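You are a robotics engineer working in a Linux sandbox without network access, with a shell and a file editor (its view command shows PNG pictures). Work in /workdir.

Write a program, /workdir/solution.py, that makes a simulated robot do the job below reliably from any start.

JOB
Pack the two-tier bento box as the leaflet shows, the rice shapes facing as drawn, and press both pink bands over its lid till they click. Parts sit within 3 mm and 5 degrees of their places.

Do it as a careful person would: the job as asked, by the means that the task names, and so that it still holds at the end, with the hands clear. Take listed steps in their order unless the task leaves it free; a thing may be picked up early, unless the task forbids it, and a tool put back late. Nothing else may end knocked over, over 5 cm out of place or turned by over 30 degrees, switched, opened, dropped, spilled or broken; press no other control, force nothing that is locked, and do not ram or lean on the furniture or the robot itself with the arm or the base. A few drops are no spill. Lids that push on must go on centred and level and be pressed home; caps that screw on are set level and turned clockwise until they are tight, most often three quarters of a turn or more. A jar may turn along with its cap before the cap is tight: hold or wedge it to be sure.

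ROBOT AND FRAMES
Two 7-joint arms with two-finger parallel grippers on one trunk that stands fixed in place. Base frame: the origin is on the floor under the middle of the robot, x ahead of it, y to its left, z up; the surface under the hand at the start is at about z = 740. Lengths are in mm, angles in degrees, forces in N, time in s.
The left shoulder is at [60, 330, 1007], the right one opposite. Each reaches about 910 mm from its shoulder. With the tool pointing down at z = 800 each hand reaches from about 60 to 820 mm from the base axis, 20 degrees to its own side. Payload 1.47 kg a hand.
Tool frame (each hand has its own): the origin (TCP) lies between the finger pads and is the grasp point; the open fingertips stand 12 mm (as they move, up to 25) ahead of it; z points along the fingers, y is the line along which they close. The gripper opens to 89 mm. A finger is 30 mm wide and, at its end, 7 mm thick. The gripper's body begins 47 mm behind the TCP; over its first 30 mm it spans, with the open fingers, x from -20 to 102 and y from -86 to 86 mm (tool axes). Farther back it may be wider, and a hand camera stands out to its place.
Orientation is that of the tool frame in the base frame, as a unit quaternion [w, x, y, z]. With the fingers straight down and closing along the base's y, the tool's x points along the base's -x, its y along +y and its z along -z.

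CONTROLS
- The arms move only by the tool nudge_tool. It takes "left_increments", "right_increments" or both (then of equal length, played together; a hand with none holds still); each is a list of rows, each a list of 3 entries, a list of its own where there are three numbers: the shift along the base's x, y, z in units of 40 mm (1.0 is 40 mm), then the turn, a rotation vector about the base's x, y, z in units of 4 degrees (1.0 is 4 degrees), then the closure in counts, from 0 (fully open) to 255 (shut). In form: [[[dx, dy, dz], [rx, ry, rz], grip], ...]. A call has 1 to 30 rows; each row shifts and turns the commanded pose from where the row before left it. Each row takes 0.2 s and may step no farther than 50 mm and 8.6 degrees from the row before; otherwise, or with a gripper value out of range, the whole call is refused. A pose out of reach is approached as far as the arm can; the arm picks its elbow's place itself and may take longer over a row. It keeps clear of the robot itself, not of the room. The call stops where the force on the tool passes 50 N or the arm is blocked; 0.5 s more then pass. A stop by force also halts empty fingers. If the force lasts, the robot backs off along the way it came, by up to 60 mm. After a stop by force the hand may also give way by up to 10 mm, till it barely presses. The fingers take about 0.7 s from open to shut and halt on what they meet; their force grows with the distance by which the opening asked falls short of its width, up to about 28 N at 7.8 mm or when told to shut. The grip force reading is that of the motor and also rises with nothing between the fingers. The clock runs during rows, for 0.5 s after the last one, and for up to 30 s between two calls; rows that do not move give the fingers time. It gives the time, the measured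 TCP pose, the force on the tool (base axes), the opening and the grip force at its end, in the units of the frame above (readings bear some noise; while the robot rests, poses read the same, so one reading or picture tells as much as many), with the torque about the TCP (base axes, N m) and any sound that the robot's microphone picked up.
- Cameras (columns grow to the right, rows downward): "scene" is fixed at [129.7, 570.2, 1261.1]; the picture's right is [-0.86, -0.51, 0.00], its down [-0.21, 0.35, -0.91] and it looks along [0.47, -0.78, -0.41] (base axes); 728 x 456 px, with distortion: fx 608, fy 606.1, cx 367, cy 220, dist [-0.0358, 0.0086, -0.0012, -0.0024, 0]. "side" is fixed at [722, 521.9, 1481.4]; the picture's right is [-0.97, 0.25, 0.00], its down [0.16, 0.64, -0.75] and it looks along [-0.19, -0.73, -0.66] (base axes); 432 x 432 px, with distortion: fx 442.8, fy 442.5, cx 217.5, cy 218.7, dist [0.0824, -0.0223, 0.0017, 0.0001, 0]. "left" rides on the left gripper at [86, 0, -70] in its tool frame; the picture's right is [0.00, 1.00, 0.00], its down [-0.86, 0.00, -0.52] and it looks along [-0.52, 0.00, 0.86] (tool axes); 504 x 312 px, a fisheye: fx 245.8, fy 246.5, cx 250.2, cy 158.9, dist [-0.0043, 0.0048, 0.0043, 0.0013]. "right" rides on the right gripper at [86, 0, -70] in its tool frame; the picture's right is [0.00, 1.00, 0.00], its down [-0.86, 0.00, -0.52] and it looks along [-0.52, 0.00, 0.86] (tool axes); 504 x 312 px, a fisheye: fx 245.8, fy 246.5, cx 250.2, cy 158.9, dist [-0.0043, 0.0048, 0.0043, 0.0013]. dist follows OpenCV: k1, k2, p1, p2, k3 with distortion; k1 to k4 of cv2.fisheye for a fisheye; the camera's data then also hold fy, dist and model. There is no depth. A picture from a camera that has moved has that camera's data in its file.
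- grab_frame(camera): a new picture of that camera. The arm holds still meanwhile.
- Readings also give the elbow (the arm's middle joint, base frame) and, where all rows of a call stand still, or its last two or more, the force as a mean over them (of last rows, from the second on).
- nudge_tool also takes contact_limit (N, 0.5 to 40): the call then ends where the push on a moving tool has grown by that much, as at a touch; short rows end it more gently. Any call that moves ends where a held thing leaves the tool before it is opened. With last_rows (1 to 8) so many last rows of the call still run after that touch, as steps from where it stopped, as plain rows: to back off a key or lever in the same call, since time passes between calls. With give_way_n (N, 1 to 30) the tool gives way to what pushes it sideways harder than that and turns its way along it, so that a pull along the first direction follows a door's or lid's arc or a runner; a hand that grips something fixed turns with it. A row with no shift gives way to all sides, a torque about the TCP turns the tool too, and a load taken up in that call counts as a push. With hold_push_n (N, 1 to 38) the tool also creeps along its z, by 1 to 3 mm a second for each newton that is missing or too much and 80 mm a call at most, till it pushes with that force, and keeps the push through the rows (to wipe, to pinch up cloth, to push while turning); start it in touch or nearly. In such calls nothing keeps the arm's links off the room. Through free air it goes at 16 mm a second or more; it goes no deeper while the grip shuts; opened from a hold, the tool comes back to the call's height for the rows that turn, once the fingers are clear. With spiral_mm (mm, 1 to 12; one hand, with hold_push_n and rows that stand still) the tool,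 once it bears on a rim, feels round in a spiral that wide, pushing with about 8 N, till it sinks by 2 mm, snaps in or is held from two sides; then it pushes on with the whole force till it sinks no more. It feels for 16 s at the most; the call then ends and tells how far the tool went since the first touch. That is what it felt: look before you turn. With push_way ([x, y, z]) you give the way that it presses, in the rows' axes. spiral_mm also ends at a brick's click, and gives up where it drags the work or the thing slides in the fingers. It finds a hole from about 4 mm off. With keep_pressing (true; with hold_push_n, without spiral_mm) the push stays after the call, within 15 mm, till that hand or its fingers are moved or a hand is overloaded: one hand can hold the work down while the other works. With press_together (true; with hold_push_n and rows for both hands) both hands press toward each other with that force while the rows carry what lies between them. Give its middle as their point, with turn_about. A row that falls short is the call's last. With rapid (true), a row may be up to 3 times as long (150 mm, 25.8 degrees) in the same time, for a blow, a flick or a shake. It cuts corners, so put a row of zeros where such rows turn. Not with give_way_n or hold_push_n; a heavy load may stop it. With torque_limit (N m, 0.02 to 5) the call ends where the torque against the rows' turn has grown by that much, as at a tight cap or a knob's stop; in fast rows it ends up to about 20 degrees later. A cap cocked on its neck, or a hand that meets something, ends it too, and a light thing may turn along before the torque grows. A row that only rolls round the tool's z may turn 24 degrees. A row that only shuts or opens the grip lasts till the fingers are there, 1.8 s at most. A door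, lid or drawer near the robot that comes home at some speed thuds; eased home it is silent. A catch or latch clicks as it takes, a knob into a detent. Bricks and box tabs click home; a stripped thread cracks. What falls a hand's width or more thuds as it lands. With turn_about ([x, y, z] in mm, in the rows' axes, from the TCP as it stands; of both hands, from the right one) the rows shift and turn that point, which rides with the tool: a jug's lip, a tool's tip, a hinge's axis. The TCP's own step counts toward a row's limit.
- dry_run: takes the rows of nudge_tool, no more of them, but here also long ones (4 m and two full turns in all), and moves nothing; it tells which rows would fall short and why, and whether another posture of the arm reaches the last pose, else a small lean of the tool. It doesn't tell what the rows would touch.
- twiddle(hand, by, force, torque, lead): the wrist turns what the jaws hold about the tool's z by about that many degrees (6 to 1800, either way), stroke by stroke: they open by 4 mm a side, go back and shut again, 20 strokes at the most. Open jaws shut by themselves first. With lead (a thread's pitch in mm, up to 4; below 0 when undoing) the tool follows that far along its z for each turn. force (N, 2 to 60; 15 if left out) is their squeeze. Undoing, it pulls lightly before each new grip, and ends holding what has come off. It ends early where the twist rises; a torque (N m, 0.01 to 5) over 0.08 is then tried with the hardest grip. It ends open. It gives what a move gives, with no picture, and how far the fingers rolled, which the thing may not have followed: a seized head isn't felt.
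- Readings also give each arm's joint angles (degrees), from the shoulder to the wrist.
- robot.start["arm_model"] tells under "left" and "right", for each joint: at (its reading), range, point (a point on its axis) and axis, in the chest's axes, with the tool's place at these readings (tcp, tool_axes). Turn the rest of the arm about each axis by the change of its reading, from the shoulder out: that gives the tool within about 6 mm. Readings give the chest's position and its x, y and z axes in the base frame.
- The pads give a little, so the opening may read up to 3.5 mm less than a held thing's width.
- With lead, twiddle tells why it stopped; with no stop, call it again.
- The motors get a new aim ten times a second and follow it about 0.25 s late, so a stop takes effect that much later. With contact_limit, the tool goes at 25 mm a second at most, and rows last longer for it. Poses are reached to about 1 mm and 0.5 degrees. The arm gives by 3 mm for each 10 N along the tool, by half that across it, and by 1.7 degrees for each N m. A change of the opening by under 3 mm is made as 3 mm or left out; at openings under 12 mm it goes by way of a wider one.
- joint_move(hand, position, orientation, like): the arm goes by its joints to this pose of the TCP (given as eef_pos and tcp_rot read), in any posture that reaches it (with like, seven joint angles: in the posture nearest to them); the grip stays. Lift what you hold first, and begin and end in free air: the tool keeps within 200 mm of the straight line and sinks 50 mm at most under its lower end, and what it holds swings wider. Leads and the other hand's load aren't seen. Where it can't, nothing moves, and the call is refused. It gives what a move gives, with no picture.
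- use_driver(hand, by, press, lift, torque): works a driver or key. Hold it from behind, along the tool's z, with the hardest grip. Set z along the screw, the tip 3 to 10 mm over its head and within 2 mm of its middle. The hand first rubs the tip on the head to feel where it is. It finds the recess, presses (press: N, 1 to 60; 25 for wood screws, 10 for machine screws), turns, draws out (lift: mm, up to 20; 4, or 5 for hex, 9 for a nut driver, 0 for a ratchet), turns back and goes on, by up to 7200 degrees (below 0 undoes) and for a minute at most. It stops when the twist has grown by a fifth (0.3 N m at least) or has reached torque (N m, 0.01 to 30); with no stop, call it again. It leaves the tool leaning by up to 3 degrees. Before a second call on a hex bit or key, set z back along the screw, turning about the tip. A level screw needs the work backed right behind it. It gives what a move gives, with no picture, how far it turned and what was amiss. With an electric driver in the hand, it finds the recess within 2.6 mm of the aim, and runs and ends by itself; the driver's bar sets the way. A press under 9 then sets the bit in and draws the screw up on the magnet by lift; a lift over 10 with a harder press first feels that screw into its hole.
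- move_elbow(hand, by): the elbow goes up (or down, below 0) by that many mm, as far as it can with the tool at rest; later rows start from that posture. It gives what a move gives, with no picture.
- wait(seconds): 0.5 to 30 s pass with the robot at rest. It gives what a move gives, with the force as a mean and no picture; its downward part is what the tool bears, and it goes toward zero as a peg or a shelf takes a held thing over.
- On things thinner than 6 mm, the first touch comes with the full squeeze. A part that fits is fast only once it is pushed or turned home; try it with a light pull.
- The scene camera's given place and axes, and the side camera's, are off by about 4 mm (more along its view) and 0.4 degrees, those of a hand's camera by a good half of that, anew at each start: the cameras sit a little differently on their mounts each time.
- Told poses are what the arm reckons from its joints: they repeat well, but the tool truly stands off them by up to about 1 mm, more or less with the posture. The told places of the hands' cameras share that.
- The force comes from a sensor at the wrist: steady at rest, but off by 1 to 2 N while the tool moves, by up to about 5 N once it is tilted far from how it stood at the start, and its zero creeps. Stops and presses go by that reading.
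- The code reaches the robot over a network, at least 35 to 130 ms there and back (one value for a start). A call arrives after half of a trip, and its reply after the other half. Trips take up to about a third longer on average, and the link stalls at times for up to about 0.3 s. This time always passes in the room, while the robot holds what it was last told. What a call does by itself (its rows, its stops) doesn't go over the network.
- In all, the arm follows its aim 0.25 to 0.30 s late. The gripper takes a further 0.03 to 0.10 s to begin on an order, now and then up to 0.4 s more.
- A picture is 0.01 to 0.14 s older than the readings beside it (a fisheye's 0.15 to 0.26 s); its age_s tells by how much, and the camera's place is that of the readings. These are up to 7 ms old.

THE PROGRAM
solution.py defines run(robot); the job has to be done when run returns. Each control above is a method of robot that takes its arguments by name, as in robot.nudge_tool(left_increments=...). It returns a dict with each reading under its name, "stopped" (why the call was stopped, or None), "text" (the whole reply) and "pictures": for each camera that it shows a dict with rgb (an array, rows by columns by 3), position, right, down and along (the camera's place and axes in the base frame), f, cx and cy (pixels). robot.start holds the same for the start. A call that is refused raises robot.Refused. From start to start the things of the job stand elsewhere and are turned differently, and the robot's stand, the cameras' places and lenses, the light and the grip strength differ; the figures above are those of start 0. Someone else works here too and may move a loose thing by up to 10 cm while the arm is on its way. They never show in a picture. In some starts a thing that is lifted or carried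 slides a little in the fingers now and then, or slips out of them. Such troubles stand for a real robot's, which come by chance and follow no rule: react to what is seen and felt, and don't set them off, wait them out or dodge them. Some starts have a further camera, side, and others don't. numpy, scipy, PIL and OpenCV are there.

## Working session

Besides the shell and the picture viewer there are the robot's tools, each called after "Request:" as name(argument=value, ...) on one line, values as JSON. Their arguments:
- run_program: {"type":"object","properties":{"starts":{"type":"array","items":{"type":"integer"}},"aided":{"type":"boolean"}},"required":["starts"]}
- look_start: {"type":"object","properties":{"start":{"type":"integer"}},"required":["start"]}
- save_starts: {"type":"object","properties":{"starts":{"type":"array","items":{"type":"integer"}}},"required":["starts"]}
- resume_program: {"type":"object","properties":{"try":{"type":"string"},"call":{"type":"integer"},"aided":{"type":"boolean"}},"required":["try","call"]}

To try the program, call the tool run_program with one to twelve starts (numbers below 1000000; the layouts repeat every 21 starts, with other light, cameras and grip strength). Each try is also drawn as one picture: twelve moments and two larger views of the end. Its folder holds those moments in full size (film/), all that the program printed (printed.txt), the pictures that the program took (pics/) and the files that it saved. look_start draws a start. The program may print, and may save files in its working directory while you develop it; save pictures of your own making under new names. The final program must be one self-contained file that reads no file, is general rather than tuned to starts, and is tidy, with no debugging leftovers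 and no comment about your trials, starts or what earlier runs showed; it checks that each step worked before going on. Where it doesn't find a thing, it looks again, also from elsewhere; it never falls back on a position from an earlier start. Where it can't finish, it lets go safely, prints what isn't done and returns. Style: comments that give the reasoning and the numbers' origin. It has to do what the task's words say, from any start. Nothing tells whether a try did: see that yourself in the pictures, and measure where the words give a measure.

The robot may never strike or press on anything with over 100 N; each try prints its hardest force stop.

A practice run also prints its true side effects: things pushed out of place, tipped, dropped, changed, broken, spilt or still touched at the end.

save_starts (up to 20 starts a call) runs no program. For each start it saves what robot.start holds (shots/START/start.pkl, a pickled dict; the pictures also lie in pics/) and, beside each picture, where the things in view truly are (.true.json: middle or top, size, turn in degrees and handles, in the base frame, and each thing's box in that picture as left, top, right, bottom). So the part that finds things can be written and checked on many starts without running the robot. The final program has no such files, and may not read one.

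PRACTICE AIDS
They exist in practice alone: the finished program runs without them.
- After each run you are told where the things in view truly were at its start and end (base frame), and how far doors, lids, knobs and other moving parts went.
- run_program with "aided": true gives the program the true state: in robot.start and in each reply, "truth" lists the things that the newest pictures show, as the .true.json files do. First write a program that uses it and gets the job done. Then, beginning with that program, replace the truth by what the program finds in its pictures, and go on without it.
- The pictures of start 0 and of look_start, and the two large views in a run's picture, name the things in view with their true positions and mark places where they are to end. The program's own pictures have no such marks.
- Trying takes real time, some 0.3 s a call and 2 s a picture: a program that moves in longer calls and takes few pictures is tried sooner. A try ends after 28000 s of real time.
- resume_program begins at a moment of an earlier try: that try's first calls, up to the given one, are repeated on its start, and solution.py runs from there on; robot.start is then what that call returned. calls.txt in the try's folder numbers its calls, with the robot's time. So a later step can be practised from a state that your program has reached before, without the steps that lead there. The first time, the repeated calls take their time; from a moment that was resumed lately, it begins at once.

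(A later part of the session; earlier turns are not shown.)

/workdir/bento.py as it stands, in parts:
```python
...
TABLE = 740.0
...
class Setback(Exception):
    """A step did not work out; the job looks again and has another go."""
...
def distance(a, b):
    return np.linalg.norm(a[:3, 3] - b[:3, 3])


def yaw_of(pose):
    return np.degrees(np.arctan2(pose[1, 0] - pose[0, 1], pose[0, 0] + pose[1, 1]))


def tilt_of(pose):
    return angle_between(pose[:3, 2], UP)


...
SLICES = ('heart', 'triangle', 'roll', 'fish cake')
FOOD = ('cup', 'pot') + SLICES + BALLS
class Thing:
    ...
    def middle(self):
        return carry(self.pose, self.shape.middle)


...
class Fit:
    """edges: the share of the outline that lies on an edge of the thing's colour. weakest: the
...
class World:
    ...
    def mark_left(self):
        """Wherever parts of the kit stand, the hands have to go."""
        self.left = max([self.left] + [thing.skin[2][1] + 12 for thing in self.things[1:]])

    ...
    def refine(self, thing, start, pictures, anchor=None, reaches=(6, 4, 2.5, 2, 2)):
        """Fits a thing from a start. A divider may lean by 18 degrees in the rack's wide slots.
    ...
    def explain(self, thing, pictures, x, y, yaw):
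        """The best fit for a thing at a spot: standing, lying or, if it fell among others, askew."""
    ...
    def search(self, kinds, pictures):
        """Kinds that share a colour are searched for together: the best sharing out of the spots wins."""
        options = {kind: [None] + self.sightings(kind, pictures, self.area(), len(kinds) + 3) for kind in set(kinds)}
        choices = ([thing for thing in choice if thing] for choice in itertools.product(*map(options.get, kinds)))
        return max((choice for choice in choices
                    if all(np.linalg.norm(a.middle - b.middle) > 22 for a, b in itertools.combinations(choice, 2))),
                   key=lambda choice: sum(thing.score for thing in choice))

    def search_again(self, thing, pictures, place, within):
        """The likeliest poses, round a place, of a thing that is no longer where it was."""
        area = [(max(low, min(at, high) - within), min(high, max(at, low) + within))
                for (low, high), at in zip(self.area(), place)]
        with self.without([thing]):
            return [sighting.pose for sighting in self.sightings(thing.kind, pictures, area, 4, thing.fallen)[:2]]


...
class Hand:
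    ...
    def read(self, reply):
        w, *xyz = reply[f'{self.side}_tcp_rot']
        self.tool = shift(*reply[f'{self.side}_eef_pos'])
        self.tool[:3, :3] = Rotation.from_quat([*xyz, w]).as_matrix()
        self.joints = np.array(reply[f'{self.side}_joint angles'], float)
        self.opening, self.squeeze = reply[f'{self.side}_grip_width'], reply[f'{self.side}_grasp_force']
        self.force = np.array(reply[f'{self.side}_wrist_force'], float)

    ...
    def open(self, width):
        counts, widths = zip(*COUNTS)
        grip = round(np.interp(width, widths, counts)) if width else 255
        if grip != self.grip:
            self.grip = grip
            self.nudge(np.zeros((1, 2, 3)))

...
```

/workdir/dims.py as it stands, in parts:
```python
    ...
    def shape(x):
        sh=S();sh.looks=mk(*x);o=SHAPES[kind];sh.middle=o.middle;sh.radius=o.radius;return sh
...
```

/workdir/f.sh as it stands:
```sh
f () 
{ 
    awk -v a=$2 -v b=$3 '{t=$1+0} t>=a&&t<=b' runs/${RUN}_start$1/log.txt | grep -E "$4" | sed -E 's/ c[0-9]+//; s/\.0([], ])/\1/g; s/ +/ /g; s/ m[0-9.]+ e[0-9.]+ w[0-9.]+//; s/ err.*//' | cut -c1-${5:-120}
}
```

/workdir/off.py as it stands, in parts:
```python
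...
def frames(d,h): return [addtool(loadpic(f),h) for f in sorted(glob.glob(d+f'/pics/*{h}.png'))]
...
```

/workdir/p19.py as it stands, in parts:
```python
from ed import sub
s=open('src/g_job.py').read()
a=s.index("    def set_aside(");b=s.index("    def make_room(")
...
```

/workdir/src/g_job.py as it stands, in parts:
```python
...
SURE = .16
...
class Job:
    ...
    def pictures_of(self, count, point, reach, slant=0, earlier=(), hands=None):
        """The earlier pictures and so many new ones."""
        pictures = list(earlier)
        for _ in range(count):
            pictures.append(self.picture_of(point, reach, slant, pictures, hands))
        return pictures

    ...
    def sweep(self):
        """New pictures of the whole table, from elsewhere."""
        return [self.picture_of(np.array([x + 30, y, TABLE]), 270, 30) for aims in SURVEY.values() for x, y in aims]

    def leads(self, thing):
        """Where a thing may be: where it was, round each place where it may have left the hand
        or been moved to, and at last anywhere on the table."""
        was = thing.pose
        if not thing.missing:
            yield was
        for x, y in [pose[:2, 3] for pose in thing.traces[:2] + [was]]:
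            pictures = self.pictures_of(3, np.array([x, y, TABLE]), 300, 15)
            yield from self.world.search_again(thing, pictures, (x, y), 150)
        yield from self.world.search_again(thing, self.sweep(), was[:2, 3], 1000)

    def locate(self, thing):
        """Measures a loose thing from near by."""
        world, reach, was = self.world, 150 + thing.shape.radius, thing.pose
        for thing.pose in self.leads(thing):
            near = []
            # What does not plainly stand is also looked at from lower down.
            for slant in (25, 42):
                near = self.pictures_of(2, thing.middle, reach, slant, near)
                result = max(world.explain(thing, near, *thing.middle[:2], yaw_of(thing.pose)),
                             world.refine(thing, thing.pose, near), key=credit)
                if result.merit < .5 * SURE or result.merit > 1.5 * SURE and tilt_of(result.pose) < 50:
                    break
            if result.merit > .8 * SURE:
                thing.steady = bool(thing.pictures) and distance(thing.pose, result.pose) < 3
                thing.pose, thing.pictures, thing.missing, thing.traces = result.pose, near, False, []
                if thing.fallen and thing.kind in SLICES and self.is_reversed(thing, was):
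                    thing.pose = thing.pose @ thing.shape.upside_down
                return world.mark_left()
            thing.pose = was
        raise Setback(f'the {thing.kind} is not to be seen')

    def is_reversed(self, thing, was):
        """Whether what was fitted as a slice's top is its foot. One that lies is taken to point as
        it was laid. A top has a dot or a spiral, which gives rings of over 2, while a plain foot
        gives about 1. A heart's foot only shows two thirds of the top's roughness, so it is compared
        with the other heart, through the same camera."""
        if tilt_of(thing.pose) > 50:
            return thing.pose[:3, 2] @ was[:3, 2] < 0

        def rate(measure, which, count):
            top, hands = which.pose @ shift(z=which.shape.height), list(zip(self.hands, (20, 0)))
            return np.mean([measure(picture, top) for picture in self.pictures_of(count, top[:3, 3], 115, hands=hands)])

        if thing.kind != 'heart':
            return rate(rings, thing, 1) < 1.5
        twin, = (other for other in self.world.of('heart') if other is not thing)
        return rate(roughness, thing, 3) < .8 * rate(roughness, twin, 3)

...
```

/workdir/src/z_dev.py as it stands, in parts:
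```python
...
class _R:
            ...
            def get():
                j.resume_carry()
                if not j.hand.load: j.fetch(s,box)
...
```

```bash
cd /workdir && cat > t23.py <<'EOF'
import re,glob,collections,numpy as np
R=collections.defaultdict(list)
for f in sorted(glob.glob('runs/04[013]_*/log.txt')+glob.glob('runs/03[78]_*/log.txt')):
    L=open(f).read().split('\n');sc=collections.defaultdict(list)
    for l in L:
        if ' survey ' in l:
            for k,v in re.findall(r'([a-z]+(?: cake)?):(\d\.\d+)',l): sc[k].append(float(v))
        m=re.search(r'locate ([a-z ]+) \S+ y\S+ t(\S+) m(\S+)',l)
        if m:
            e=re.search(r'err \[(.*?)\]',l);e=np.linalg.norm(np.array(e[1].split(),float)) if e else 0
            R[m[1]].append((float(m[3])/min(sc[m[1]]),float(m[3]),e,f[5:-8],float(m[2])))
for k,v in R.items():
    v.sort();print(k,len(v),'med %.2f'%v[len(v)//2][0],' '.join(f'{a:.2f}/{b:.2f}'+(f'!{e:.0f}' if e>5 else '')+('L' if t>5 else '') for a,b,e,f,t in v[:12]))
EOF
python t23.py; grep -n "class Fit" -A22 src/c_camera.py
```

```text
box 50 med 0.91 0.33/0.22!47 0.35/0.23!47 0.36/0.24!44 0.38/0.25!46 0.38/0.27!344 0.39/0.26!43 0.39/0.26!44 0.39/0.26!44 0.39/0.26!47 0.39/0.26!47 0.77/0.53 0.83/0.59!184
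divider 154 med 1.64 0.41/0.14!46L 0.44/0.15!45L 0.47/0.16!45L 0.50/0.17!41L 0.59/0.20!37L 0.60/0.21L 0.89/0.31L 0.94/0.45 0.94/0.33L 0.94/0.33L 1.00/0.36 1.00/0.36
heart 132 med 0.75 0.37/0.25 0.37/0.25!78 0.45/0.25 0.46/0.31 0.46/0.31 0.46/0.31L 0.47/0.32L 0.47/0.32L 0.49/0.33L 0.49/0.33L 0.49/0.33L 0.49/0.37
triangle 39 med 0.84 0.36/0.23 0.43/0.26 0.46/0.26 0.47/0.26 0.50/0.29 0.52/0.22 0.56/0.29 0.56/0.24 0.56/0.36 0.57/0.37 0.59/0.27 0.59/0.30
tier 36 med 1.00 0.82/0.59 0.84/0.59 0.87/0.54 0.87/0.55 0.90/0.62 0.90/0.63 0.93/0.65 0.94/0.64 0.95/0.59 0.95/0.61 0.96/0.64 0.96/0.67
cup 105 med 0.77 0.27/0.17 0.39/0.26!7L 0.41/0.30 0.44/0.36 0.47/0.17L 0.50/0.18 0.52/0.37 0.53/0.39L 0.53/0.39!6L 0.54/0.40 0.56/0.20!7L 0.58/0.43
meatball 52 med 1.00 0.03/0.01!408 0.03/0.01!408 0.15/0.05!408 0.55/0.24 0.57/0.21 0.59/0.20 0.62/0.32 0.65/0.24 0.66/0.23 0.70/0.26 0.74/0.39 0.77/0.40
tomato 43 med 0.73 0.53/0.31 0.53/0.39 0.57/0.43 0.58/0.51 0.60/0.44 0.60/0.49 0.61/0.48 0.62/0.49 0.63/0.55 0.64/0.48 0.64/0.38 0.67/0.54
roll 77 med 0.80 0.29/0.21L 0.37/0.25L 0.40/0.27 0.42/0.31 0.43/0.31 0.43/0.32L 0.48/0.33 0.49/0.43 0.50/0.44 0.52/0.42 0.53/0.42 0.53/0.42
fish cake 40 med 0.93 0.42/0.30 0.47/0.33 0.48/0.33 0.48/0.28 0.48/0.30 0.57/0.35 0.63/0.38 0.64/0.43 0.65/0.43 0.73/0.53 0.75/0.53 0.78/0.49
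pot 45 med 0.79 0.25/0.16 0.30/0.22 0.41/0.29 0.42/0.28 0.48/0.31 0.48/0.32 0.49/0.36 0.51/0.37 0.53/0.16L 0.53/0.16L 0.54/0.36 0.56/0.40
lid 28 med 1.33 0.87/0.27 0.93/0.26 1.00/0.18 1.00/0.28 1.05/0.39 1.06/0.35 1.06/0.34 1.09/0.25 1.15/0.45 1.20/0.55 1.20/0.59 1.22/0.50
band 55 med 1.08 0.23/0.16L 0.81/0.51 0.94/0.58 0.94/0.64 0.96/0.65 0.96/0.65 0.96/0.65 0.96/0.68 0.96/0.68 0.97/0.59 0.97/0.62 0.97/0.68
269:class Fit:
270-    """edges: the share of the outline that lies on an edge of the thing's colour. weakest: the
271-    same for the sides that fit worst; a box that was moved lengthwise still has its long sides on
272-    edges. contrast: how much more of the colour shows just inside the outline than just outside.
273-    outlined: the share on any sharp edge, which stays under 0.3 by chance and still tells where
274-    glare washes the colour out. strain: how far the pictures disagree, in units of their errors."""
275-
276-    def __init__(self, pose, edges=0.0, weakest=0.0, contrast=0.0, outlined=0.0, strain=0.0):
277-        self.pose, self.edges, self.weakest, self.outlined = pose, edges, weakest, outlined
278-        self.merit = max(contrast * edges ** .5, .6 * (outlined - .28), 0) / (1 + strain ** 2 / 10)
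279-        self.all_round = weakest > .45 * edges
280-
281-
282-def fit(thing, start, pictures, others, freedom, reaches=(6, 4, 2.5, 2, 2), anchor=None):
283-    """Moves a pose until the thing's outlines lie on edges. The arm's told pose errs by about
284-    0.5 mm and 0.3 degrees, so the thing may show a little aside in each picture. It may not in
285-    the anchor picture: the pose then holds for the tool as it stood for that one."""
286-    # A cup is modelled as solid, but a ball shows in it.
287-    harmless = ('leaflets', 'tray') + ('cup',) * (thing.kind in BALLS)
288-    others = [o for o in others if o.kind not in harmless and distance(o.pose, start) < o.shape.radius + 220]
289-    slack = [.01 if p is anchor else .5 + .005 * np.linalg.norm(p.eye - start[:3, 3]) for p in pictures]
290-    prior = np.diag(np.r_[freedom, np.repeat(slack, 3)] ** -2.0)
291-    pose, moved = start, np.zeros(len(prior))
```

```bash
cd /workdir && cat > p21.py <<'EOF'
s=open('src/g_job.py').read()
a=s.index('    def leads(self, thing):');b=s.index('    def is_reversed(')
s=s[:a]+'''    def leads(self, thing):
        """Lists of poses at which a thing may be: round each place where it may have left the
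        hand or been moved from, and at last anywhere on the table."""
        for x, y in [pose[:2, 3] for pose in thing.traces[:2] + [thing.pose]]:
            pictures = self.pictures_of(3, np.array([x, y, TABLE]), 300, 15)
            yield self.world.search_again(thing, pictures, (x, y), 150)
        yield self.world.search_again(thing, self.sweep(), thing.pose[:2, 3], 1000)

    def examine(self, thing, pose):
        """The best fit for a thing about a pose, and the close pictures that it was made from."""
        was, thing.pose, near = thing.pose, pose, []
        try:
            # What does not plainly stand is also looked at from lower down.
            for slant in (25, 42):
                near = self.pictures_of(2, thing.middle, 150 + thing.shape.radius, slant, near)
                result = max(self.world.explain(thing, near, *thing.middle[:2], yaw_of(pose)),
                             self.world.refine(thing, pose, near), key=credit)
                if result.merit < .5 * SURE or result.merit > 1.5 * SURE and tilt_of(result.pose) < 50:
                    break
        finally:
            thing.pose = was
        return result, near

    def locate(self, thing):
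        """Measures a loose thing from near by. A long part that was moved lengthwise still fits
        about half as well as at the survey, so then the surroundings are searched for a better
        fit, as they are after a grasp has failed."""
        was, leads, good = thing.pose, self.leads(thing), max(.6 * thing.score, .8 * SURE)
        result, near = (Fit(None), []) if thing.missing else self.examine(thing, was)
        doubt = bool(thing.tried) or result.merit < good and thing.kind not in FOOD
        while doubt or result.merit < .8 * SURE:
            poses, doubt = next(leads, None), False
            if poses is None:
                raise Setback(f'the {thing.kind} is not to be seen')
            for pose in poses:
                result, near = max((result, near), self.examine(thing, pose), key=lambda found: found[0].merit)
                if result.merit > good:
                    break
        thing.steady = bool(thing.pictures) and distance(was, result.pose) < 3
        thing.pose, thing.pictures, thing.missing, thing.traces = result.pose, near, False, []
        if thing.fallen and thing.kind in SLICES and self.is_reversed(thing, was):
            thing.pose = thing.pose @ thing.shape.upside_down
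        self.world.mark_left()

'''+s[b:]
open('src/g_job.py','w').write(s)
EOF
python p21.py; sh build.sh; RUN=043; . ./f.sh; f 16 570 680 "." 200 | head -30; grep -n "RESULT band" runs/043_*/log.txt | cut -c1-200
```

```text
570s p59 stack 343,-13.9,779 y-89.8 t0 | true [342, -14, 805] y90 t0
570s p59 RESULT divider [0.4 0. ] -0,-0.4,0 y0 t0 true [0.3 0.1] y-180 t1 z789.0
570s p59 == divider (28.3, 0, 10)
578s p61 locate divider 639.2,140.7,748 y60.9 t0 m0.72 | true [639, 140, 764] y-119 t0
578s p61 take left 639.2,140.7,794.6 y150.9 t0 [17 4 0 12]
586s p62 hover 639.2,140.7,747.8 y60.8 t0 | true [639, 140, 764] y-119 t0
588s p62 grip 4 26 [ 0. -0.1 0.1]
590s p62 .. nudge_tool stopped in row 3 (left hand): the held thing left the tool; the commanded pose is now the measured one [([638.9, 140.1, 829.6], [-0.2, -0.1, -0.1])]
590s p62 SETBACK the left hand did not get there (stopped in row 3 (left hand
592s p62 load 0 22.6 | true [639, 140, 764] y-119 t0
593s p62 SETBACK the divider has slipped out
595s p62 == divider (28.3, 0, 10)
621s p67 locate divider 638.7,141.1,748 y61 t0 m0.72 | true [638, 140, 764] y-119 t0
621s p67 take left 638.7,141.1,794.6 y-29 t0 [17 4 0 12]
630s p68 hover 638.8,141,747.7 y61 t0 | true [638, 140, 764] y-119 t0
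632s p68 grip 4 25.8 [ 0. -0.3 0.1]
649s p69 stack 343.4,-14.5,779 y-89.9 t0 | true [342, -14, 805] y90 t0
649s p69 load 4 26.1 | true [342, -42, 864] y90 t0
654s p69 release 343.9,-43.4,788.7 y-90.1 t0 [-0.9 1. 4.3] 25.7
657s p69 weak 12 12.8 0.1
662s p70 stack 343.7,-14.9,779 y-89.9 t0 | true [343, -15, 805] y90 t0
662s p70 RESULT divider [1.3 0.1] 0,1.3,0 y-0.1 t0 true [-0.3 -0.1] y0 t0 z789.0
668s p70 .. nudge_tool stopped in row 15 (left hand): touch [([326.8, -43.4, 846.3], [0.3, 0.2, 1.4])]
674s p70 .. nudge_tool stopped in row 15 (left hand): touch [([363.1, -43.9, 846.4], [-0.1, 0, 0.8])]
676s p70 FEEL divider True | true [343, -43, 805] y90 t0
676s p70 == cup (-57, 21.5, 10)
runs/043_start16/log.txt:284:1295s c929 p130   RESULT band [0.7 0.6] 0.7,0.0,0.0 y0.6 t0.0 m0.41 e0.66 w0.55 
runs/043_start16/log.txt:299:1364s c981 p136   RESULT band [2.1 0. ] 2.1,-0.0,0.0 y-0.0 t0.0 m0.38 e0.62 w0.41 
runs/043_start49/log.txt:306:1396s c1001 p143   RESULT band [0.9 0.9] -0.9,0.0,0.0 y0.9 t0.0 m0.46 e0.62 w0.44 
runs/043_start49/log.txt:320:1449s c1044 p148   RESULT band [0.7 0. ] 0.7,0.0,0.0 y0.0 t0.0 m0.51 e0.63 w0.43 
runs/043_start9/log.txt:297:1465s c1005 p139   RESULT band [1.1 0.6] -1.1,-0.0,-0.0 y0.6 t0.0 m0.41 e0.62 w0.42 
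runs/043_start9/log.txt:310:1519s c1046 p144   RESULT band [0.4 0.2] 0.4,0.0,0.0 y0.2 t0.0 m0.49 e0.70 w0.51 
```

```bash
cd /workdir && cat > t24.py <<'EOF'
import pickle,glob,collections
C=collections.Counter();N=collections.Counter()
for f in sorted(glob.glob('runs/04[03]_*/frames.pkl')):
    F=pickle.load(open(f,'rb'))
    for fr in F:
        T=fr['truth'] or []
        N[len(T)]+=1
        for t in T: C[t['name']]+=1
print(N,C)
print(F[-1]['truth'][:2])
EOF
python t24.py; ls shots/0 shots/0/pics; python - <<'EOF'
import json,glob,collections
C=collections.Counter()
for f in glob.glob('/workdir/shots/*/pics/*.true.json'):
    J=json.load(open(f));T=J if isinstance(J,list) else J.get('things')
    for t in T: C[t['name'],f.split('_')[-1][:4]]+=1
print(sorted(C.items()))
EOF
```

```text
Counter({16: 1604}) Counter({'green divider': 6416, 'heart onigiri': 3208, 'orange food cup': 3208, 'omelette roll': 3208, 'bento box': 1604, 'upper bento tier': 1604, 'bento lid': 1604, 'triangle onigiri': 1604, 'cherry tomato': 1604, 'meatball': 1604})
[{'name': 'bento box', 'centre': [298.0, 20.0, 762.0], 'size': [174.0, 108.0, 45.0], 'yaw': 89.0, 'tilt': 0, 'foot_top_z': [740.0, 785.0]}, {'name': 'upper bento tier', 'centre': [298.0, 19.0, 804.0], 'size': [174.0, 96.0, 51.0], 'yaw': 89.0, 'tilt': 0, 'foot_top_z': [779.0, 830.0]}]
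shots/0:
pics
start.pkl

shots/0/pics:
000_left.json
000_left.png
000_left.true.json
000_right.json
000_right.png
000_right.true.json
000_scene.json
000_scene.png
000_scene.true.json
000_side.json
000_side.png
000_side.true.json
[(('bento box', 'left'), 40), (('bento box', 'righ'), 40), (('bento box', 'scen'), 40), (('bento box', 'side'), 40), (('bento lid', 'left'), 40), (('bento lid', 'righ'), 40), (('bento lid', 'scen'), 40), (('bento lid', 'side'), 40), (('cherry tomato', 'left'), 40), (('cherry tomato', 'righ'), 40), (('cherry tomato', 'scen'), 40), (('cherry tomato', 'side'), 40), (('green divider', 'left'), 160), (('green divider', 'righ'), 160), (('green divider', 'scen'), 160), (('green divider', 'side'), 160), (('heart onigiri', 'left'), 80), (('heart onigiri', 'righ'), 80), (('heart onigiri', 'scen'), 80), (('heart onigiri', 'side'), 80), (('meatball', 'left'), 40), (('meatball', 'righ'), 40), (('meatball', 'scen'), 40), (('meatball', 'side'), 40), (('omelette roll', 'left'), 80), (('omelette roll', 'righ'), 80), (('omelette roll', 'scen'), 80), (('omelette roll', 'side'), 80), (('orange food cup', 'left'), 80), (('orange food cup', 'righ'), 80), (('orange food cup', 'scen'), 80), (('orange food cup', 'side'), 80), (('triangle onigiri', 'left'), 40), (('triangle onigiri', 'righ'), 40), (('triangle onigiri', 'scen'), 40), (('triangle onigiri', 'side'), 40), (('upper bento tier', 'left'), 40), (('upper bento tier', 'righ'), 40), (('upper bento tier', 'scen'), 40), (('upper bento tier', 'side'), 40)]
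```

Request:
run_program(starts=[52,53,54,55,56,57,58,59], aided=true)

```text
start 52: the program ran to its end; ended at 1287 s after 962 calls; force stops 0; side effects: none; picture: runs/044_start52/film.png
truly, at the start (base frame, mm): bento box middle [665.0, -146.0, 763.0], turned -89.0 degrees; upper bento tier middle [737.0, 129.0, 766.0], turned -76.0 degrees; bento lid middle [785.0, -108.0, 760.0], turned -90.0 degrees; green divider middle [568.0, 150.0, 764.0], turned -77.0 degrees; green divider middle [577.0, 111.0, 764.0], turned -77.0 degrees; green divider middle [586.0, 72.0, 764.0], turned -77.0 degrees; green divider middle [595.0, 33.0, 764.0], turned -77.0 degrees; heart onigiri middle [718.0, -281.0, 762.0], turned 41.0 degrees; heart onigiri middle [430.0, -265.0, 753.0], turned -177.0 degrees; triangle onigiri middle [629.0, -437.0, 762.0], turned 108.0 degrees; orange food cup middle [506.0, -212.0, 750.0], turned 114.0 degrees; omelette roll middle [386.0, -334.0, 753.0], turned 164.0 degrees; orange food cup middle [763.0, -429.0, 759.0], turned 80.0 degrees; omelette roll middle [820.0, -312.0, 762.0], turned -152.0 degrees; cherry tomato middle [398.0, -182.0, 752.0], turned 139.0 degrees; meatball middle [530.0, -418.0, 761.0], turned -127.0 degrees
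truly, at the end (base frame, mm): bento box middle [342.0, -13.0, 762.0], turned -91.0 degrees; upper bento tier middle [342.0, -14.0, 804.0], turned -91.0 degrees; bento lid middle [342.0, -13.0, 843.0], turned 89.0 degrees; green divider middle [342.0, -42.0, 805.0], turned -91.0 degrees; green divider middle [343.0, 15.0, 805.0], turned -91.0 degrees; green divider middle [341.0, -42.0, 760.0], turned -90.0 degrees; green divider middle [341.0, 15.0, 760.0], turned -90.0 degrees; heart onigiri middle [341.0, -71.0, 757.0], turned -91.0 degrees; heart onigiri middle [342.0, 43.0, 757.0], turned -90.0 degrees; triangle onigiri middle [340.0, -16.0, 757.0], turned 149.0 degrees; orange food cup middle [364.0, 43.0, 799.0], turned -126.0 degrees; omelette roll middle [363.0, -14.0, 802.0], turned -149.0 degrees; orange food cup middle [321.0, 44.0, 799.0], turned -40.0 degrees; omelette roll middle [320.0, -14.0, 802.0], turned 47.0 degrees; cherry tomato middle [320.0, 44.0, 805.0], turned 136.0 degrees; fish cake middle [321.0, -70.0, 799.0], turned 173.0 degrees
end 1286s calls 962 pics 133 real 1188

start 53: the program ran to its end; ended at 1409 s after 1036 calls; force stops 0; side effects: none; picture: runs/044_start53/film.png
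truly, at the start (base frame, mm): bento box middle [670.0, -175.0, 763.0], turned -90.0 degrees; upper bento tier middle [676.0, 81.0, 766.0], turned -78.0 degrees; bento lid middle [800.0, -175.0, 760.0], turned -92.0 degrees; green divider middle [495.0, 47.0, 764.0], turned -99.0 degrees; green divider middle [489.0, 8.0, 764.0], turned -99.0 degrees; green divider middle [483.0, -32.0, 764.0], turned -99.0 degrees; green divider middle [477.0, -72.0, 764.0], turned -99.0 degrees; heart onigiri middle [476.0, -277.0, 753.0], turned 56.0 degrees; heart onigiri middle [544.0, -435.0, 762.0], turned 84.0 degrees; triangle onigiri middle [357.0, -317.0, 753.0], turned 28.0 degrees; orange food cup middle [652.0, -314.0, 759.0], turned 131.0 degrees; omelette roll middle [678.0, -522.0, 753.0], turned -64.0 degrees; orange food cup middle [566.0, -347.0, 759.0], turned -102.0 degrees; omelette roll middle [385.0, -468.0, 753.0], turned -33.0 degrees; cherry tomato middle [591.0, -537.0, 752.0], turned -105.0 degrees; meatball middle [553.0, -261.0, 752.0], turned -85.0 degrees
truly, at the end (base frame, mm): bento box middle [318.0, -46.0, 762.0], turned -90.0 degrees; upper bento tier middle [318.0, -46.0, 804.0], turned -90.0 degrees; bento lid middle [318.0, -46.0, 843.0], turned 90.0 degrees; green divider middle [318.0, -74.0, 805.0], turned -90.0 degrees; green divider middle [318.0, -17.0, 805.0], turned -90.0 degrees; green divider middle [318.0, -75.0, 760.0], turned -90.0 degrees; green divider middle [318.0, -18.0, 760.0], turned -90.0 degrees; heart onigiri middle [318.0, 10.0, 757.0], turned -90.0 degrees; heart onigiri middle [318.0, -105.0, 757.0], turned -90.0 degrees; triangle onigiri middle [316.0, -43.0, 757.0], turned 30.0 degrees; orange food cup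 middle [296.0, 11.0, 799.0], turned -36.0 degrees; omelette roll middle [297.0, -46.0, 802.0], turned -94.0 degrees; orange food cup middle [339.0, 12.0, 799.0], turned 121.0 degrees; omelette roll middle [339.0, -45.0, 802.0], turned -63.0 degrees; cherry tomato middle [296.0, 12.0, 805.0], turned -150.0 degrees; meatball middle [339.0, 11.0, 805.0], turned -11.0 degrees
end 1408s calls 1036 pics 141 real 1275

start 54: the program ran to its end; ended at 1400 s after 979 calls; force stops 0; side effects: none; picture: runs/044_start54/film.png
truly, at the start (base frame, mm): bento box middle [464.0, 35.0, 762.0], turned -180.0 degrees; upper bento tier middle [789.0, 164.0, 766.0], turned 175.0 degrees; bento lid middle [801.0, -148.0, 760.0], turned -91.0 degrees; green divider middle [620.0, 145.0, 764.0], turned -90.0 degrees; green divider middle [620.0, 105.0, 764.0], turned -90.0 degrees; green divider middle [620.0, 65.0, 764.0], turned -90.0 degrees; green divider middle [620.0, 25.0, 764.0], turned -90.0 degrees; heart onigiri middle [561.0, -265.0, 762.0], turned -113.0 degrees; heart onigiri middle [707.0, -218.0, 753.0], turned 57.0 degrees; triangle onigiri middle [605.0, -377.0, 762.0], turned 109.0 degrees; orange food cup middle [641.0, -75.0, 750.0], turned 65.0 degrees; omelette roll middle [678.0, -147.0, 753.0], turned -118.0 degrees; orange food cup middle [652.0, -455.0, 755.0], turned -92.0 degrees; omelette roll middle [506.0, -441.0, 758.0], turned -163.0 degrees; cherry tomato middle [744.0, -416.0, 761.0], turned -71.0 degrees; meatball middle [459.0, -312.0, 752.0], turned 158.0 degrees
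truly, at the end (base frame, mm): bento box middle [340.0, -40.0, 762.0], turned 89.0 degrees; upper bento tier middle [339.0, -40.0, 804.0], turned 89.0 degrees; bento lid middle [339.0, -40.0, 843.0], turned 89.0 degrees; green divider middle [339.0, -68.0, 805.0], turned -91.0 degrees; green divider middle [340.0, -11.0, 805.0], turned -91.0 degrees; green divider middle [340.0, -69.0, 760.0], turned -91.0 degrees; green divider middle [340.0, -12.0, 760.0], turned -91.0 degrees; heart onigiri middle [341.0, 17.0, 757.0], turned -91.0 degrees; heart onigiri middle [339.0, -98.0, 757.0], turned -90.0 degrees; triangle onigiri middle [338.0, -44.0, 757.0], turned 150.0 degrees; orange food cup middle [362.0, 18.0, 799.0], turned -27.0 degrees; omelette roll middle [361.0, -40.0, 802.0], turned -134.0 degrees; orange food cup middle [319.0, 18.0, 799.0], turned -78.0 degrees; omelette roll middle [318.0, -40.0, 802.0], turned -57.0 degrees; cherry tomato middle [319.0, 18.0, 805.0], turned -56.0 degrees; meatball middle [362.0, 17.0, 805.0], turned 110.0 degrees
end 1400s calls 979 pics 134 real 1282

start 55: the program ran to its end; ended at 1633 s after 1158 calls; force stops 0; side effects: none; picture: runs/044_start55/film.png
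truly, at the start (base frame, mm): bento box middle [670.0, -125.0, 763.0], turned -90.0 degrees; upper bento tier middle [740.0, 123.0, 766.0], turned -52.0 degrees; bento lid middle [800.0, -125.0, 760.0], turned -92.0 degrees; green divider middle [530.0, 161.0, 764.0], turned -61.0 degrees; green divider middle [549.0, 126.0, 764.0], turned -61.0 degrees; green divider middle [568.0, 91.0, 764.0], turned -61.0 degrees; green divider middle [587.0, 56.0, 764.0], turned -61.0 degrees; heart onigiri middle [439.0, -198.0, 753.0], turned -86.0 degrees; heart onigiri middle [559.0, -343.0, 762.0], turned -176.0 degrees; triangle onigiri middle [644.0, -409.0, 762.0], turned 35.0 degrees; orange food cup middle [458.0, -389.0, 750.0], turned -73.0 degrees; omelette roll middle [435.0, -327.0, 753.0], turned -177.0 degrees; orange food cup middle [762.0, -405.0, 759.0], turned -14.0 degrees; omelette roll middle [644.0, -286.0, 762.0], turned -107.0 degrees; cherry tomato middle [871.0, -389.0, 752.0], turned -22.0 degrees; meatball middle [801.0, -227.0, 753.0], turned -173.0 degrees
truly, at the end (base frame, mm): bento box middle [357.0, -35.0, 762.0], turned -89.0 degrees; upper bento tier middle [356.0, -34.0, 804.0], turned -89.0 degrees; bento lid middle [356.0, -34.0, 843.0], turned -89.0 degrees; green divider middle [357.0, -62.0, 805.0], turned -89.0 degrees; green divider middle [358.0, -63.0, 760.0], turned -89.0 degrees; green divider middle [356.0, -6.0, 760.0], turned -89.0 degrees; green divider middle [356.0, -6.0, 805.0], turned -89.0 degrees; heart onigiri middle [354.0, 24.0, 757.0], turned -88.0 degrees; heart onigiri middle [357.0, -91.0, 757.0], turned -88.0 degrees; triangle onigiri middle [354.0, -29.0, 757.0], turned 32.0 degrees; orange food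 cup middle [376.0, 25.0, 799.0], turned 170.0 degrees; omelette roll middle [378.0, -34.0, 802.0], turned -117.0 degrees; orange food cup middle [332.0, 23.0, 799.0], turned -146.0 degrees; omelette roll middle [334.0, -34.0, 802.0], turned -149.0 degrees; cherry tomato middle [334.0, 23.0, 805.0], turned -81.0 degrees; meatball middle [376.0, 27.0, 806.0], turned 12.0 degrees
end 1633s calls 1158 pics 172 real 1452

start 56: the program ran to its end; ended at 1503 s after 1054 calls; force stops 0; side effects: none; picture: runs/044_start56/film.png
truly, at the start (base frame, mm): bento box middle [674.0, -228.0, 763.0], turned -90.0 degrees; upper bento tier middle [766.0, 6.0, 766.0], turned 100.0 degrees; bento lid middle [798.0, -209.0, 760.0], turned -89.0 degrees; green divider middle [556.0, 33.0, 764.0], turned -54.0 degrees; green divider middle [580.0, 0.0, 764.0], turned -54.0 degrees; green divider middle [604.0, -32.0, 764.0], turned -54.0 degrees; green divider middle [627.0, -64.0, 764.0], turned -54.0 degrees; heart onigiri middle [414.0, -328.0, 753.0], turned 126.0 degrees; heart onigiri middle [484.0, -492.0, 756.0], turned -128.0 degrees; triangle onigiri middle [534.0, -414.0, 762.0], turned 65.0 degrees; orange food cup middle [629.0, -389.0, 759.0], turned -90.0 degrees; omelette roll middle [655.0, -469.0, 762.0], turned 42.0 degrees; orange food cup middle [720.0, -352.0, 756.0], turned 125.0 degrees; omelette roll middle [718.0, -497.0, 762.0], turned 87.0 degrees; cherry tomato middle [836.0, -543.0, 752.0], turned -150.0 degrees; meatball middle [728.0, -570.0, 752.0], turned 50.0 degrees
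truly, at the end (base frame, mm): bento box middle [338.0, -32.0, 762.0], turned -90.0 degrees; upper bento tier middle [338.0, -32.0, 804.0], turned 90.0 degrees; bento lid middle [338.0, -32.0, 843.0], turned 90.0 degrees; green divider middle [339.0, -4.0, 760.0], turned -90.0 degrees; green divider middle [339.0, -61.0, 760.0], turned -90.0 degrees; green divider middle [338.0, -3.0, 805.0], turned -90.0 degrees; green divider middle [338.0, -61.0, 805.0], turned 90.0 degrees; heart onigiri middle [339.0, 24.0, 757.0], turned -90.0 degrees; heart onigiri middle [338.0, -89.0, 757.0], turned -91.0 degrees; triangle onigiri middle [337.0, -35.0, 757.0], turned 150.0 degrees; orange food cup middle [360.0, 24.0, 799.0], turned 135.0 degrees; omelette roll middle [359.0, -32.0, 802.0], turned 55.0 degrees; orange food cup middle [316.0, 25.0, 799.0], turned -102.0 degrees; omelette roll middle [316.0, -32.0, 802.0], turned 131.0 degrees; cherry tomato middle [317.0, 25.0, 805.0], turned 74.0 degrees; meatball middle [358.0, 24.0, 805.0], turned 35.0 degrees
end 1503s calls 1054 pics 145 real 1327

start 57: the program ran to its end; ended at 1556 s after 1104 calls; force stops 0; side effects: none; picture: runs/044_start57/film.png
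truly, at the start (base frame, mm): bento box middle [672.0, -157.0, 763.0], turned -94.0 degrees; upper bento tier middle [476.0, 41.0, 766.0], turned -61.0 degrees; bento lid middle [798.0, -147.0, 760.0], turned -91.0 degrees; green divider middle [649.0, 144.0, 764.0], turned -79.0 degrees; green divider middle [657.0, 105.0, 764.0], turned -79.0 degrees; green divider middle [664.0, 66.0, 764.0], turned -79.0 degrees; green divider middle [672.0, 26.0, 764.0], turned -79.0 degrees; heart onigiri middle [581.0, -299.0, 759.0], turned 9.0 degrees; heart onigiri middle [530.0, -504.0, 758.0], turned -3.0 degrees; triangle onigiri middle [437.0, -133.0, 753.0], turned 55.0 degrees; orange food cup middle [474.0, -300.0, 750.0], turned 74.0 degrees; omelette roll middle [399.0, -247.0, 753.0], turned -16.0 degrees; orange food cup middle [682.0, -322.0, 759.0], turned -26.0 degrees; omelette roll middle [722.0, -413.0, 762.0], turned 106.0 degrees; cherry tomato middle [639.0, -516.0, 752.0], turned -33.0 degrees; meatball middle [851.0, -492.0, 753.0], turned 61.0 degrees
truly, at the end (base frame, mm): bento box middle [298.0, -68.0, 762.0], turned -91.0 degrees; upper bento tier middle [298.0, -67.0, 804.0], turned -92.0 degrees; bento lid middle [298.0, -68.0, 843.0], turned 88.0 degrees; green divider middle [297.0, -96.0, 805.0], turned -92.0 degrees; green divider middle [299.0, -39.0, 805.0], turned -92.0 degrees; green divider middle [298.0, -97.0, 760.0], turned -91.0 degrees; green divider middle [299.0, -40.0, 760.0], turned -92.0 degrees; heart onigiri middle [299.0, -11.0, 757.0], turned -92.0 degrees; heart onigiri middle [297.0, -126.0, 757.0], turned -92.0 degrees; triangle onigiri middle [296.0, -72.0, 757.0], turned 148.0 degrees; orange food cup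 middle [320.0, -10.0, 799.0], turned -138.0 degrees; omelette roll middle [320.0, -68.0, 802.0], turned 119.0 degrees; orange food cup middle [277.0, -9.0, 799.0], turned 138.0 degrees; omelette roll middle [277.0, -66.0, 802.0], turned -167.0 degrees; cherry tomato middle [278.0, -9.0, 805.0], turned 13.0 degrees; meatball middle [320.0, -12.0, 806.0], turned 135.0 degrees
end 1556s calls 1104 pics 157 real 1396

start 58: the program ran to its end; ended at 1325 s after 991 calls; force stops 0; side effects: none; picture: runs/044_start58/film.png
truly, at the start (base frame, mm): bento box middle [673.0, -120.0, 763.0], turned -91.0 degrees; upper bento tier middle [747.0, 94.0, 766.0], turned 93.0 degrees; bento lid middle [800.0, -125.0, 760.0], turned -92.0 degrees; green divider middle [639.0, 139.0, 764.0], turned -119.0 degrees; green divider middle [619.0, 104.0, 764.0], turned -119.0 degrees; green divider middle [600.0, 70.0, 764.0], turned -119.0 degrees; green divider middle [580.0, 35.0, 764.0], turned -119.0 degrees; heart onigiri middle [389.0, -410.0, 753.0], turned 17.0 degrees; heart onigiri middle [568.0, -230.0, 761.0], turned -62.0 degrees; triangle onigiri middle [382.0, -190.0, 753.0], turned -30.0 degrees; orange food cup middle [827.0, -390.0, 759.0], turned -18.0 degrees; omelette roll middle [692.0, -270.0, 762.0], turned 36.0 degrees; orange food cup middle [358.0, -306.0, 750.0], turned -104.0 degrees; omelette roll middle [614.0, -328.0, 762.0], turned 42.0 degrees; cherry tomato middle [554.0, -323.0, 761.0], turned -137.0 degrees; meatball middle [708.0, -461.0, 752.0], turned 166.0 degrees
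truly, at the end (base frame, mm): bento box middle [338.0, -13.0, 762.0], turned -90.0 degrees; upper bento tier middle [337.0, -13.0, 804.0], turned 89.0 degrees; bento lid middle [337.0, -12.0, 843.0], turned -90.0 degrees; green divider middle [337.0, -40.0, 805.0], turned -91.0 degrees; green divider middle [338.0, 16.0, 805.0], turned -91.0 degrees; green divider middle [337.0, -42.0, 760.0], turned -90.0 degrees; green divider middle [338.0, 15.0, 760.0], turned -90.0 degrees; heart onigiri middle [337.0, -71.0, 757.0], turned -91.0 degrees; heart onigiri middle [338.0, 44.0, 757.0], turned -92.0 degrees; triangle onigiri middle [342.0, -14.0, 757.0], turned -90.0 degrees; orange food cup middle [316.0, 44.0, 799.0], turned -153.0 degrees; omelette roll middle [316.0, -13.0, 802.0], turned 78.0 degrees; orange food cup middle [359.0, 43.0, 799.0], turned 166.0 degrees; omelette roll middle [359.0, -13.0, 802.0], turned 81.0 degrees; cherry tomato middle [315.0, 45.0, 805.0], turned -166.0 degrees; meatball middle [359.0, 44.0, 805.0], turned 180.0 degrees
end 1325s calls 991 pics 140 real 1223

start 59: the program ran to its end; ended at 1475 s after 1052 calls; force stops 0; side effects: none; picture: runs/044_start59/film.png
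truly, at the start (base frame, mm): bento box middle [670.0, -128.0, 763.0], turned -88.0 degrees; upper bento tier middle [771.0, 129.0, 766.0], turned -75.0 degrees; bento lid middle [797.0, -101.0, 760.0], turned -88.0 degrees; green divider middle [582.0, 148.0, 764.0], turned -57.0 degrees; green divider middle [604.0, 114.0, 764.0], turned -57.0 degrees; green divider middle [626.0, 81.0, 764.0], turned -57.0 degrees; green divider middle [647.0, 47.0, 764.0], turned -57.0 degrees; heart onigiri middle [882.0, -381.0, 753.0], turned 148.0 degrees; heart onigiri middle [375.0, -219.0, 753.0], turned -87.0 degrees; triangle onigiri middle [584.0, -418.0, 762.0], turned 36.0 degrees; orange food cup middle [389.0, -285.0, 750.0], turned -129.0 degrees; omelette roll middle [432.0, -452.0, 753.0], turned -56.0 degrees; orange food cup middle [756.0, -285.0, 759.0], turned -22.0 degrees; omelette roll middle [650.0, -410.0, 762.0], turned 80.0 degrees; cherry tomato middle [673.0, -467.0, 752.0], turned 7.0 degrees; meatball middle [474.0, -267.0, 752.0], turned -40.0 degrees
truly, at the end (base frame, mm): bento box middle [340.0, -18.0, 762.0], turned -90.0 degrees; upper bento tier middle [340.0, -18.0, 804.0], turned -90.0 degrees; bento lid middle [340.0, -17.0, 843.0], turned 89.0 degrees; green divider middle [341.0, 10.0, 760.0], turned -90.0 degrees; green divider middle [340.0, -45.0, 760.0], turned -90.0 degrees; green divider middle [341.0, 11.0, 805.0], turned -90.0 degrees; green divider middle [340.0, -46.0, 805.0], turned -90.0 degrees; heart onigiri middle [340.0, -75.0, 757.0], turned -90.0 degrees; heart onigiri middle [340.0, 39.0, 757.0], turned -89.0 degrees; triangle onigiri middle [345.0, -18.0, 757.0], turned -91.0 degrees; orange food cup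 middle [362.0, 38.0, 799.0], turned 126.0 degrees; omelette roll middle [362.0, -18.0, 802.0], turned -40.0 degrees; orange food cup middle [319.0, 38.0, 799.0], turned -109.0 degrees; omelette roll middle [318.0, -19.0, 802.0], turned -129.0 degrees; cherry tomato middle [319.0, 39.0, 805.0], turned -8.0 degrees; meatball middle [362.0, 37.0, 805.0], turned -25.0 degrees
end 1475s calls 1052 pics 151 real 1314
```

```bash
cd /workdir; python sm.py 044 700; grep -h drift runs/044_*/log.txt | cut -c1-120 | sort -k13 -n | tail -8; RUN=044; . ./f.sh; f 55 0 2000 "RESULT (cup|meat|toma)|DRAG" 160
```

```text
## 52 1284s worst 1.6 tomato BAD [] own: fish1.2 pot1.6 band0.5 band1.1
   1221:band has slipped out
## 53 1403s worst 2.0 onigiri BAD [] own: fish0.4 pot1.8 band0.2 band0.9
   1211:DRAG pot
## 54 1394s worst 1.5 cup BAD [] own: fish0.8 pot1.1 band0.4 band0.9
   753:right hand did not get therex2
## 55 1629s worst 3.7 meatball BAD ['heart 2.8 y1 t0', 'trian 2.7 y1 t0', 'meatball 3.7 y0 t0'] own: fish1.6 pot0.9 band0.5 band2.5
   799:DRAG meatballx3; 853:right arm stopped on its way; 879:DRAG meatballx3; 932:right arm stopped on its way; 956:DRAG meatballx3
## 56 1497s worst 1.8 meatball BAD [] own: fish1. pot1.2 band0.4 band1.1
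   264:jaws missed heart; 359:right hand did not get there
## 57 1550s worst 1.7 meatball BAD [] own: fish1.8 pot1. band1.4 band0.5
   357:right hand did not get there; 901:right arm stopped on its way; 904:tomato has slipped out; 941:right hand did not get there; 945:tomato has slipped out; 984:right arm stopped on its way; 986:tomato has slipped out
## 58 1321s worst 1.4 onigiri BAD [] own: fish0.9 pot0.5 band0.9 band2.3
   329:right hand did not get therex2; 931:roll has slipped out; 961:REVERSED roll False [3.5]
## 59 1470s worst 2.1 meatball BAD [] own: fish1.6 pot0.5 band0.3 band0.9
   470:left hand did not get there; 473:tier has slipped out; 560:FEEL tier True; 722:cup has moved
819s c572 p79   drift [ 16.3   9.6 -28.   -2.   21.8   8.1 -10.5] elbow 62 gap 185 off 0.7
842s c615 p86   drift [  2.   15.9  -4.6  -2.4  18.5   9.9 -12.7] elbow 78 gap 60 off 1.0
846s c617 p86   drift [ 13.5  17.2 -15.6  -1.8  18.6   8.9 -14.4] elbow 90 gap 53 off 0.4
884s c622 p94   drift [ 17.6  18.4 -24.9  -2.   23.1  10.5 -15.5] elbow 98 gap 72 off 1.0
946s c652 p89   drift [  7.5  13.2  -6.3  -0.9  25.5   2.6 -18.8] elbow 69 gap 86 off 0.7
604s c442 p66   drift [-22.4   8.   27.1   0.1 -10.2  -0.9   9.5] elbow 55 gap 144 off 0.5
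607s c444 p66   drift [-24.2   4.2  30.5   1.1 -12.2  -4.5  10.1] elbow 61 gap 197 off 0.3
387s c278 p44   drift [-17.6 -11.9  18.1  -2.3  20.2   8.9 -14.8] elbow 78 gap 81 off 1.0
619s p63 RESULT cup [1.2 0. ] -1,-0.6,0 y-0 t0 true [ 0. -0.4] y258 t0 z789.0
681s p68 RESULT cup [0.5 0. ] -0.5,-0.1,0 y0 t0 true [-0.1 -0.3] y-58 t0 z789.0
799s p78 RESULT meatball [3.4 0. ] -3.4,0.4,-0 y-0 t0 mo0.23 true [-2.3 0.4] y102 t79 z787.0
799s p78 RESULT cup [0.2 0. ] 0,0.2,0 y-0 t0 true [1. 0.4] y258 t0 z789.0
799s p78 DRAG meatball
822s p81 RESULT meatball [3.7 0. ] -3.7,0.1,-0 y-0 t0 mo0.25 true [-2.3 0.5] y101 t76 z787.0
822s p81 RESULT cup [0.5 0. ] -0.5,-0.2,0 y-0 t0 true [-0. 0.4] y258 t0 z789.0
822s p81 DRAG meatball
851s p84 RESULT meatball [2.9 0. ] -2.9,-0.4,-0 y-0 t0 mo0.24 true [-1.3 0.5] y101 t76 z787.0
851s p84 RESULT cup [1. 0.] 0.6,-0.7,-0 y-0 t0 true [ 1. -0.5] y258 t0 z789.0
851s p84 DRAG meatball
862s p86 RESULT meatball [0.8 0. ] -0.4,-0.7,0 y-0 t0 mo0.34 true [-1.9 0. ] y100 t76 z787.0
879s p91 RESULT cup [2.6 0. ] 2.5,-0.5,0 y0 t0 true [1.5 0.2] y257 t0 z789.0
879s p91 DRAG meatball
904s p94 RESULT meatball [2.5 0. ] -2.4,-0.4,0 y-0 t0 mo0.25 true [-1.8 0.1] y100 t76 z787.0
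904s p94 RESULT cup [1.2 0. ] 0.9,-0.8,0 y-0 t0 true [ 1.4 -0.1] y257 t0 z789.0
904s p94 DRAG meatball
929s p97 RESULT meatball [2.7 0. ] -2.7,-0,0 y0 t0 mo0.22 true [-1.9 0. ] y100 t76 z787.0
929s p97 RESULT cup [1.1 0. ] 1,-0.4,-0 y0 t0 true [0.5 0.2] y258 t0 z789.0
929s p97 DRAG meatball
956s p104 RESULT meatball [3.8 0. ] -3.4,-1.7,0 y-0 t0 mo0.29 true [-3.5 -2. ] y101 t76 z787.0
956s p104 RESULT cup [3.8 0. ] 3,-2.3,0 y-0 t0 true [-1.2 -2.1] y258 t0 z789.0
956s p104 DRAG meatball
980s p107 RESULT meatball [3.4 0. ] -3.4,-0.2,0 y0 t0 mo0.23 true [-3.5 -0.1] y101 t76 z787.0
980s p107 RESULT cup [0.8 0. ] 0,-0.8,0 y-0 t0 true [-0.2 -0.9] y258 t0 z789.0
980s p107 DRAG meatball
1007s p110 RESULT meatball [4.4 0. ] -4.4,0.3,0 y-0 t0 mo0.25 true [-2.8 -0. ] y101 t76 z787.0
1007s p110 RESULT cup [1.2 0. ] -1.2,0.1,0 y-0 t0 true [-0.5 -0.1] y258 t0 z789.0
1007s p110 DRAG meatball
1036s p113 RESULT meatball [4.3 0. ] -4.3,0.1,0 y-0 t0 mo0.25 true [-2.8 -0. ] y101 t76 z787.0
1036s p113 RESULT cup [0.7 0. ] -0.7,-0.2,0 y-0 t0 true [ 0.5 -0. ] y258 t0 z789.0
1138s p121 RESULT tomato [0.4 0. ] -0.2,0.2,0 y-0 t0 mo0.30 true [-0.9 -0. ] y8 t0 z793.0
1138s p121 RESULT cup [1.3 0. ] -0.1,-1.3,0 y0 t0 true [-0.6 -2. ] y-57 t0 z789.0
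1418s p149 RESULT meatball [2.9 0. ] -2.8,0.4,0 y-0 t0 mo0.27 true [-3.1 0.1] y101 t76 z787.0
1418s p149 RESULT cup [1.9 0. ] 1.9,0,0 y-0 t0 true [0.2 0.1] y258 t0 z789.0
1421s p150 RESULT tomato [0.6 0. ] 0.5,-0.3,0 y0 t0 mo0.34 true [ 0.5 -0.1] y7 t0 z793.0
1425s p151 RESULT cup [1.9 0. ] 0.4,-1.9,0 y0 t0 true [ 0.7 -1.7] y-57 t0 z789.0
```

```bash
cd /workdir && cat > t25.py <<'EOF'
import pickle,glob,collections,numpy as np
C=collections.defaultdict(collections.Counter)
for f in sorted(glob.glob('runs/04[0134]_*/frames.pkl')+glob.glob('runs/03[78]_*/frames.pkl')):
    F=pickle.load(open(f,'rb'));out=[]
    for n in('meatball','cherry tomato'):
        seq=[]
        for fr in F:
            T=fr['truth'] or []
            for t in T:
                if t['name']==n:
                    cup=min((c for c in T if 'cup' in c['name']),key=lambda c:np.linalg.norm(np.subtract(c['centre'],t['centre'])))
                    d=np.linalg.norm(np.subtract(cup['centre'],t['centre'])[:2])
                    s=(t['tilt'],'c' if d<8 and t['centre'][2]<810 else '');last=d;sz=t['size']
                    if not seq or seq[-1]!=s: seq.append(s)
        if any(a>8 for a,b in seq): out.append(n[-6:]+' '+' '.join(f'{a}{b}' for a,b in seq)+f' d{last:.1f}')
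    if out: print(f[5:-11],' | '.join(out))
print([ (t['name'],t['size']) for t in F[0]['truth'] if t['name'] in('meatball','cherry tomato','orange food cup')])
EOF
python t25.py
```

```text
037_start22 atball 175 176c 175c d0.0
037_start27 tomato 106 107 106c 107c d2.0
037_start30 atball 0 43 66 66c d1.0
038_start22 atball 175 d357.0
038_start32 atball 0 5 0 5 10 50 0 10 21 10 50 0 5 10 49 0 50 21 10 50 10 175 176c 175c d1.4 | tomato 176 172 172c d2.2
038_start34 atball 104 103 102 106 110 107 106 102 106 110 107 106 86 87 86 106 87 107 87 86 87 102 87 106 86 104 106 107 102 106 110 106 86 106 87 86 106 86 106 87 102 87 106 102 106 86 106 87 106 87 102 86 106 102 110 102 106 110 103 106 87 106 86 106 103 106 86 106 86 103 106 86 106 86 87 106 d13.4
038_start35 tomato 63 d259.6
040_start43 atball 175 175c d1.0
040_start44 atball 76 76c d2.2
041_start22 atball 175 175c d1.0
041_start48 tomato 106 103 106c 107c 106c 107c d4.0
041_start9 atball 0 66 d366.1
044_start53 tomato 176 172 173 172c d1.0
044_start55 atball 104 103 79c 76c d2.0
044_start56 tomato 63 63c d1.0
044_start57 atball 76 79 76c d2.0 | tomato 0 107 145 145c d1.0
[('orange food cup', [39.0, 39.0, 20.0]), ('orange food cup', [39.0, 39.0, 20.0]), ('cherry tomato', [27.0, 27.0, 24.0]), ('meatball', [27.0, 27.0, 25.0])]
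```

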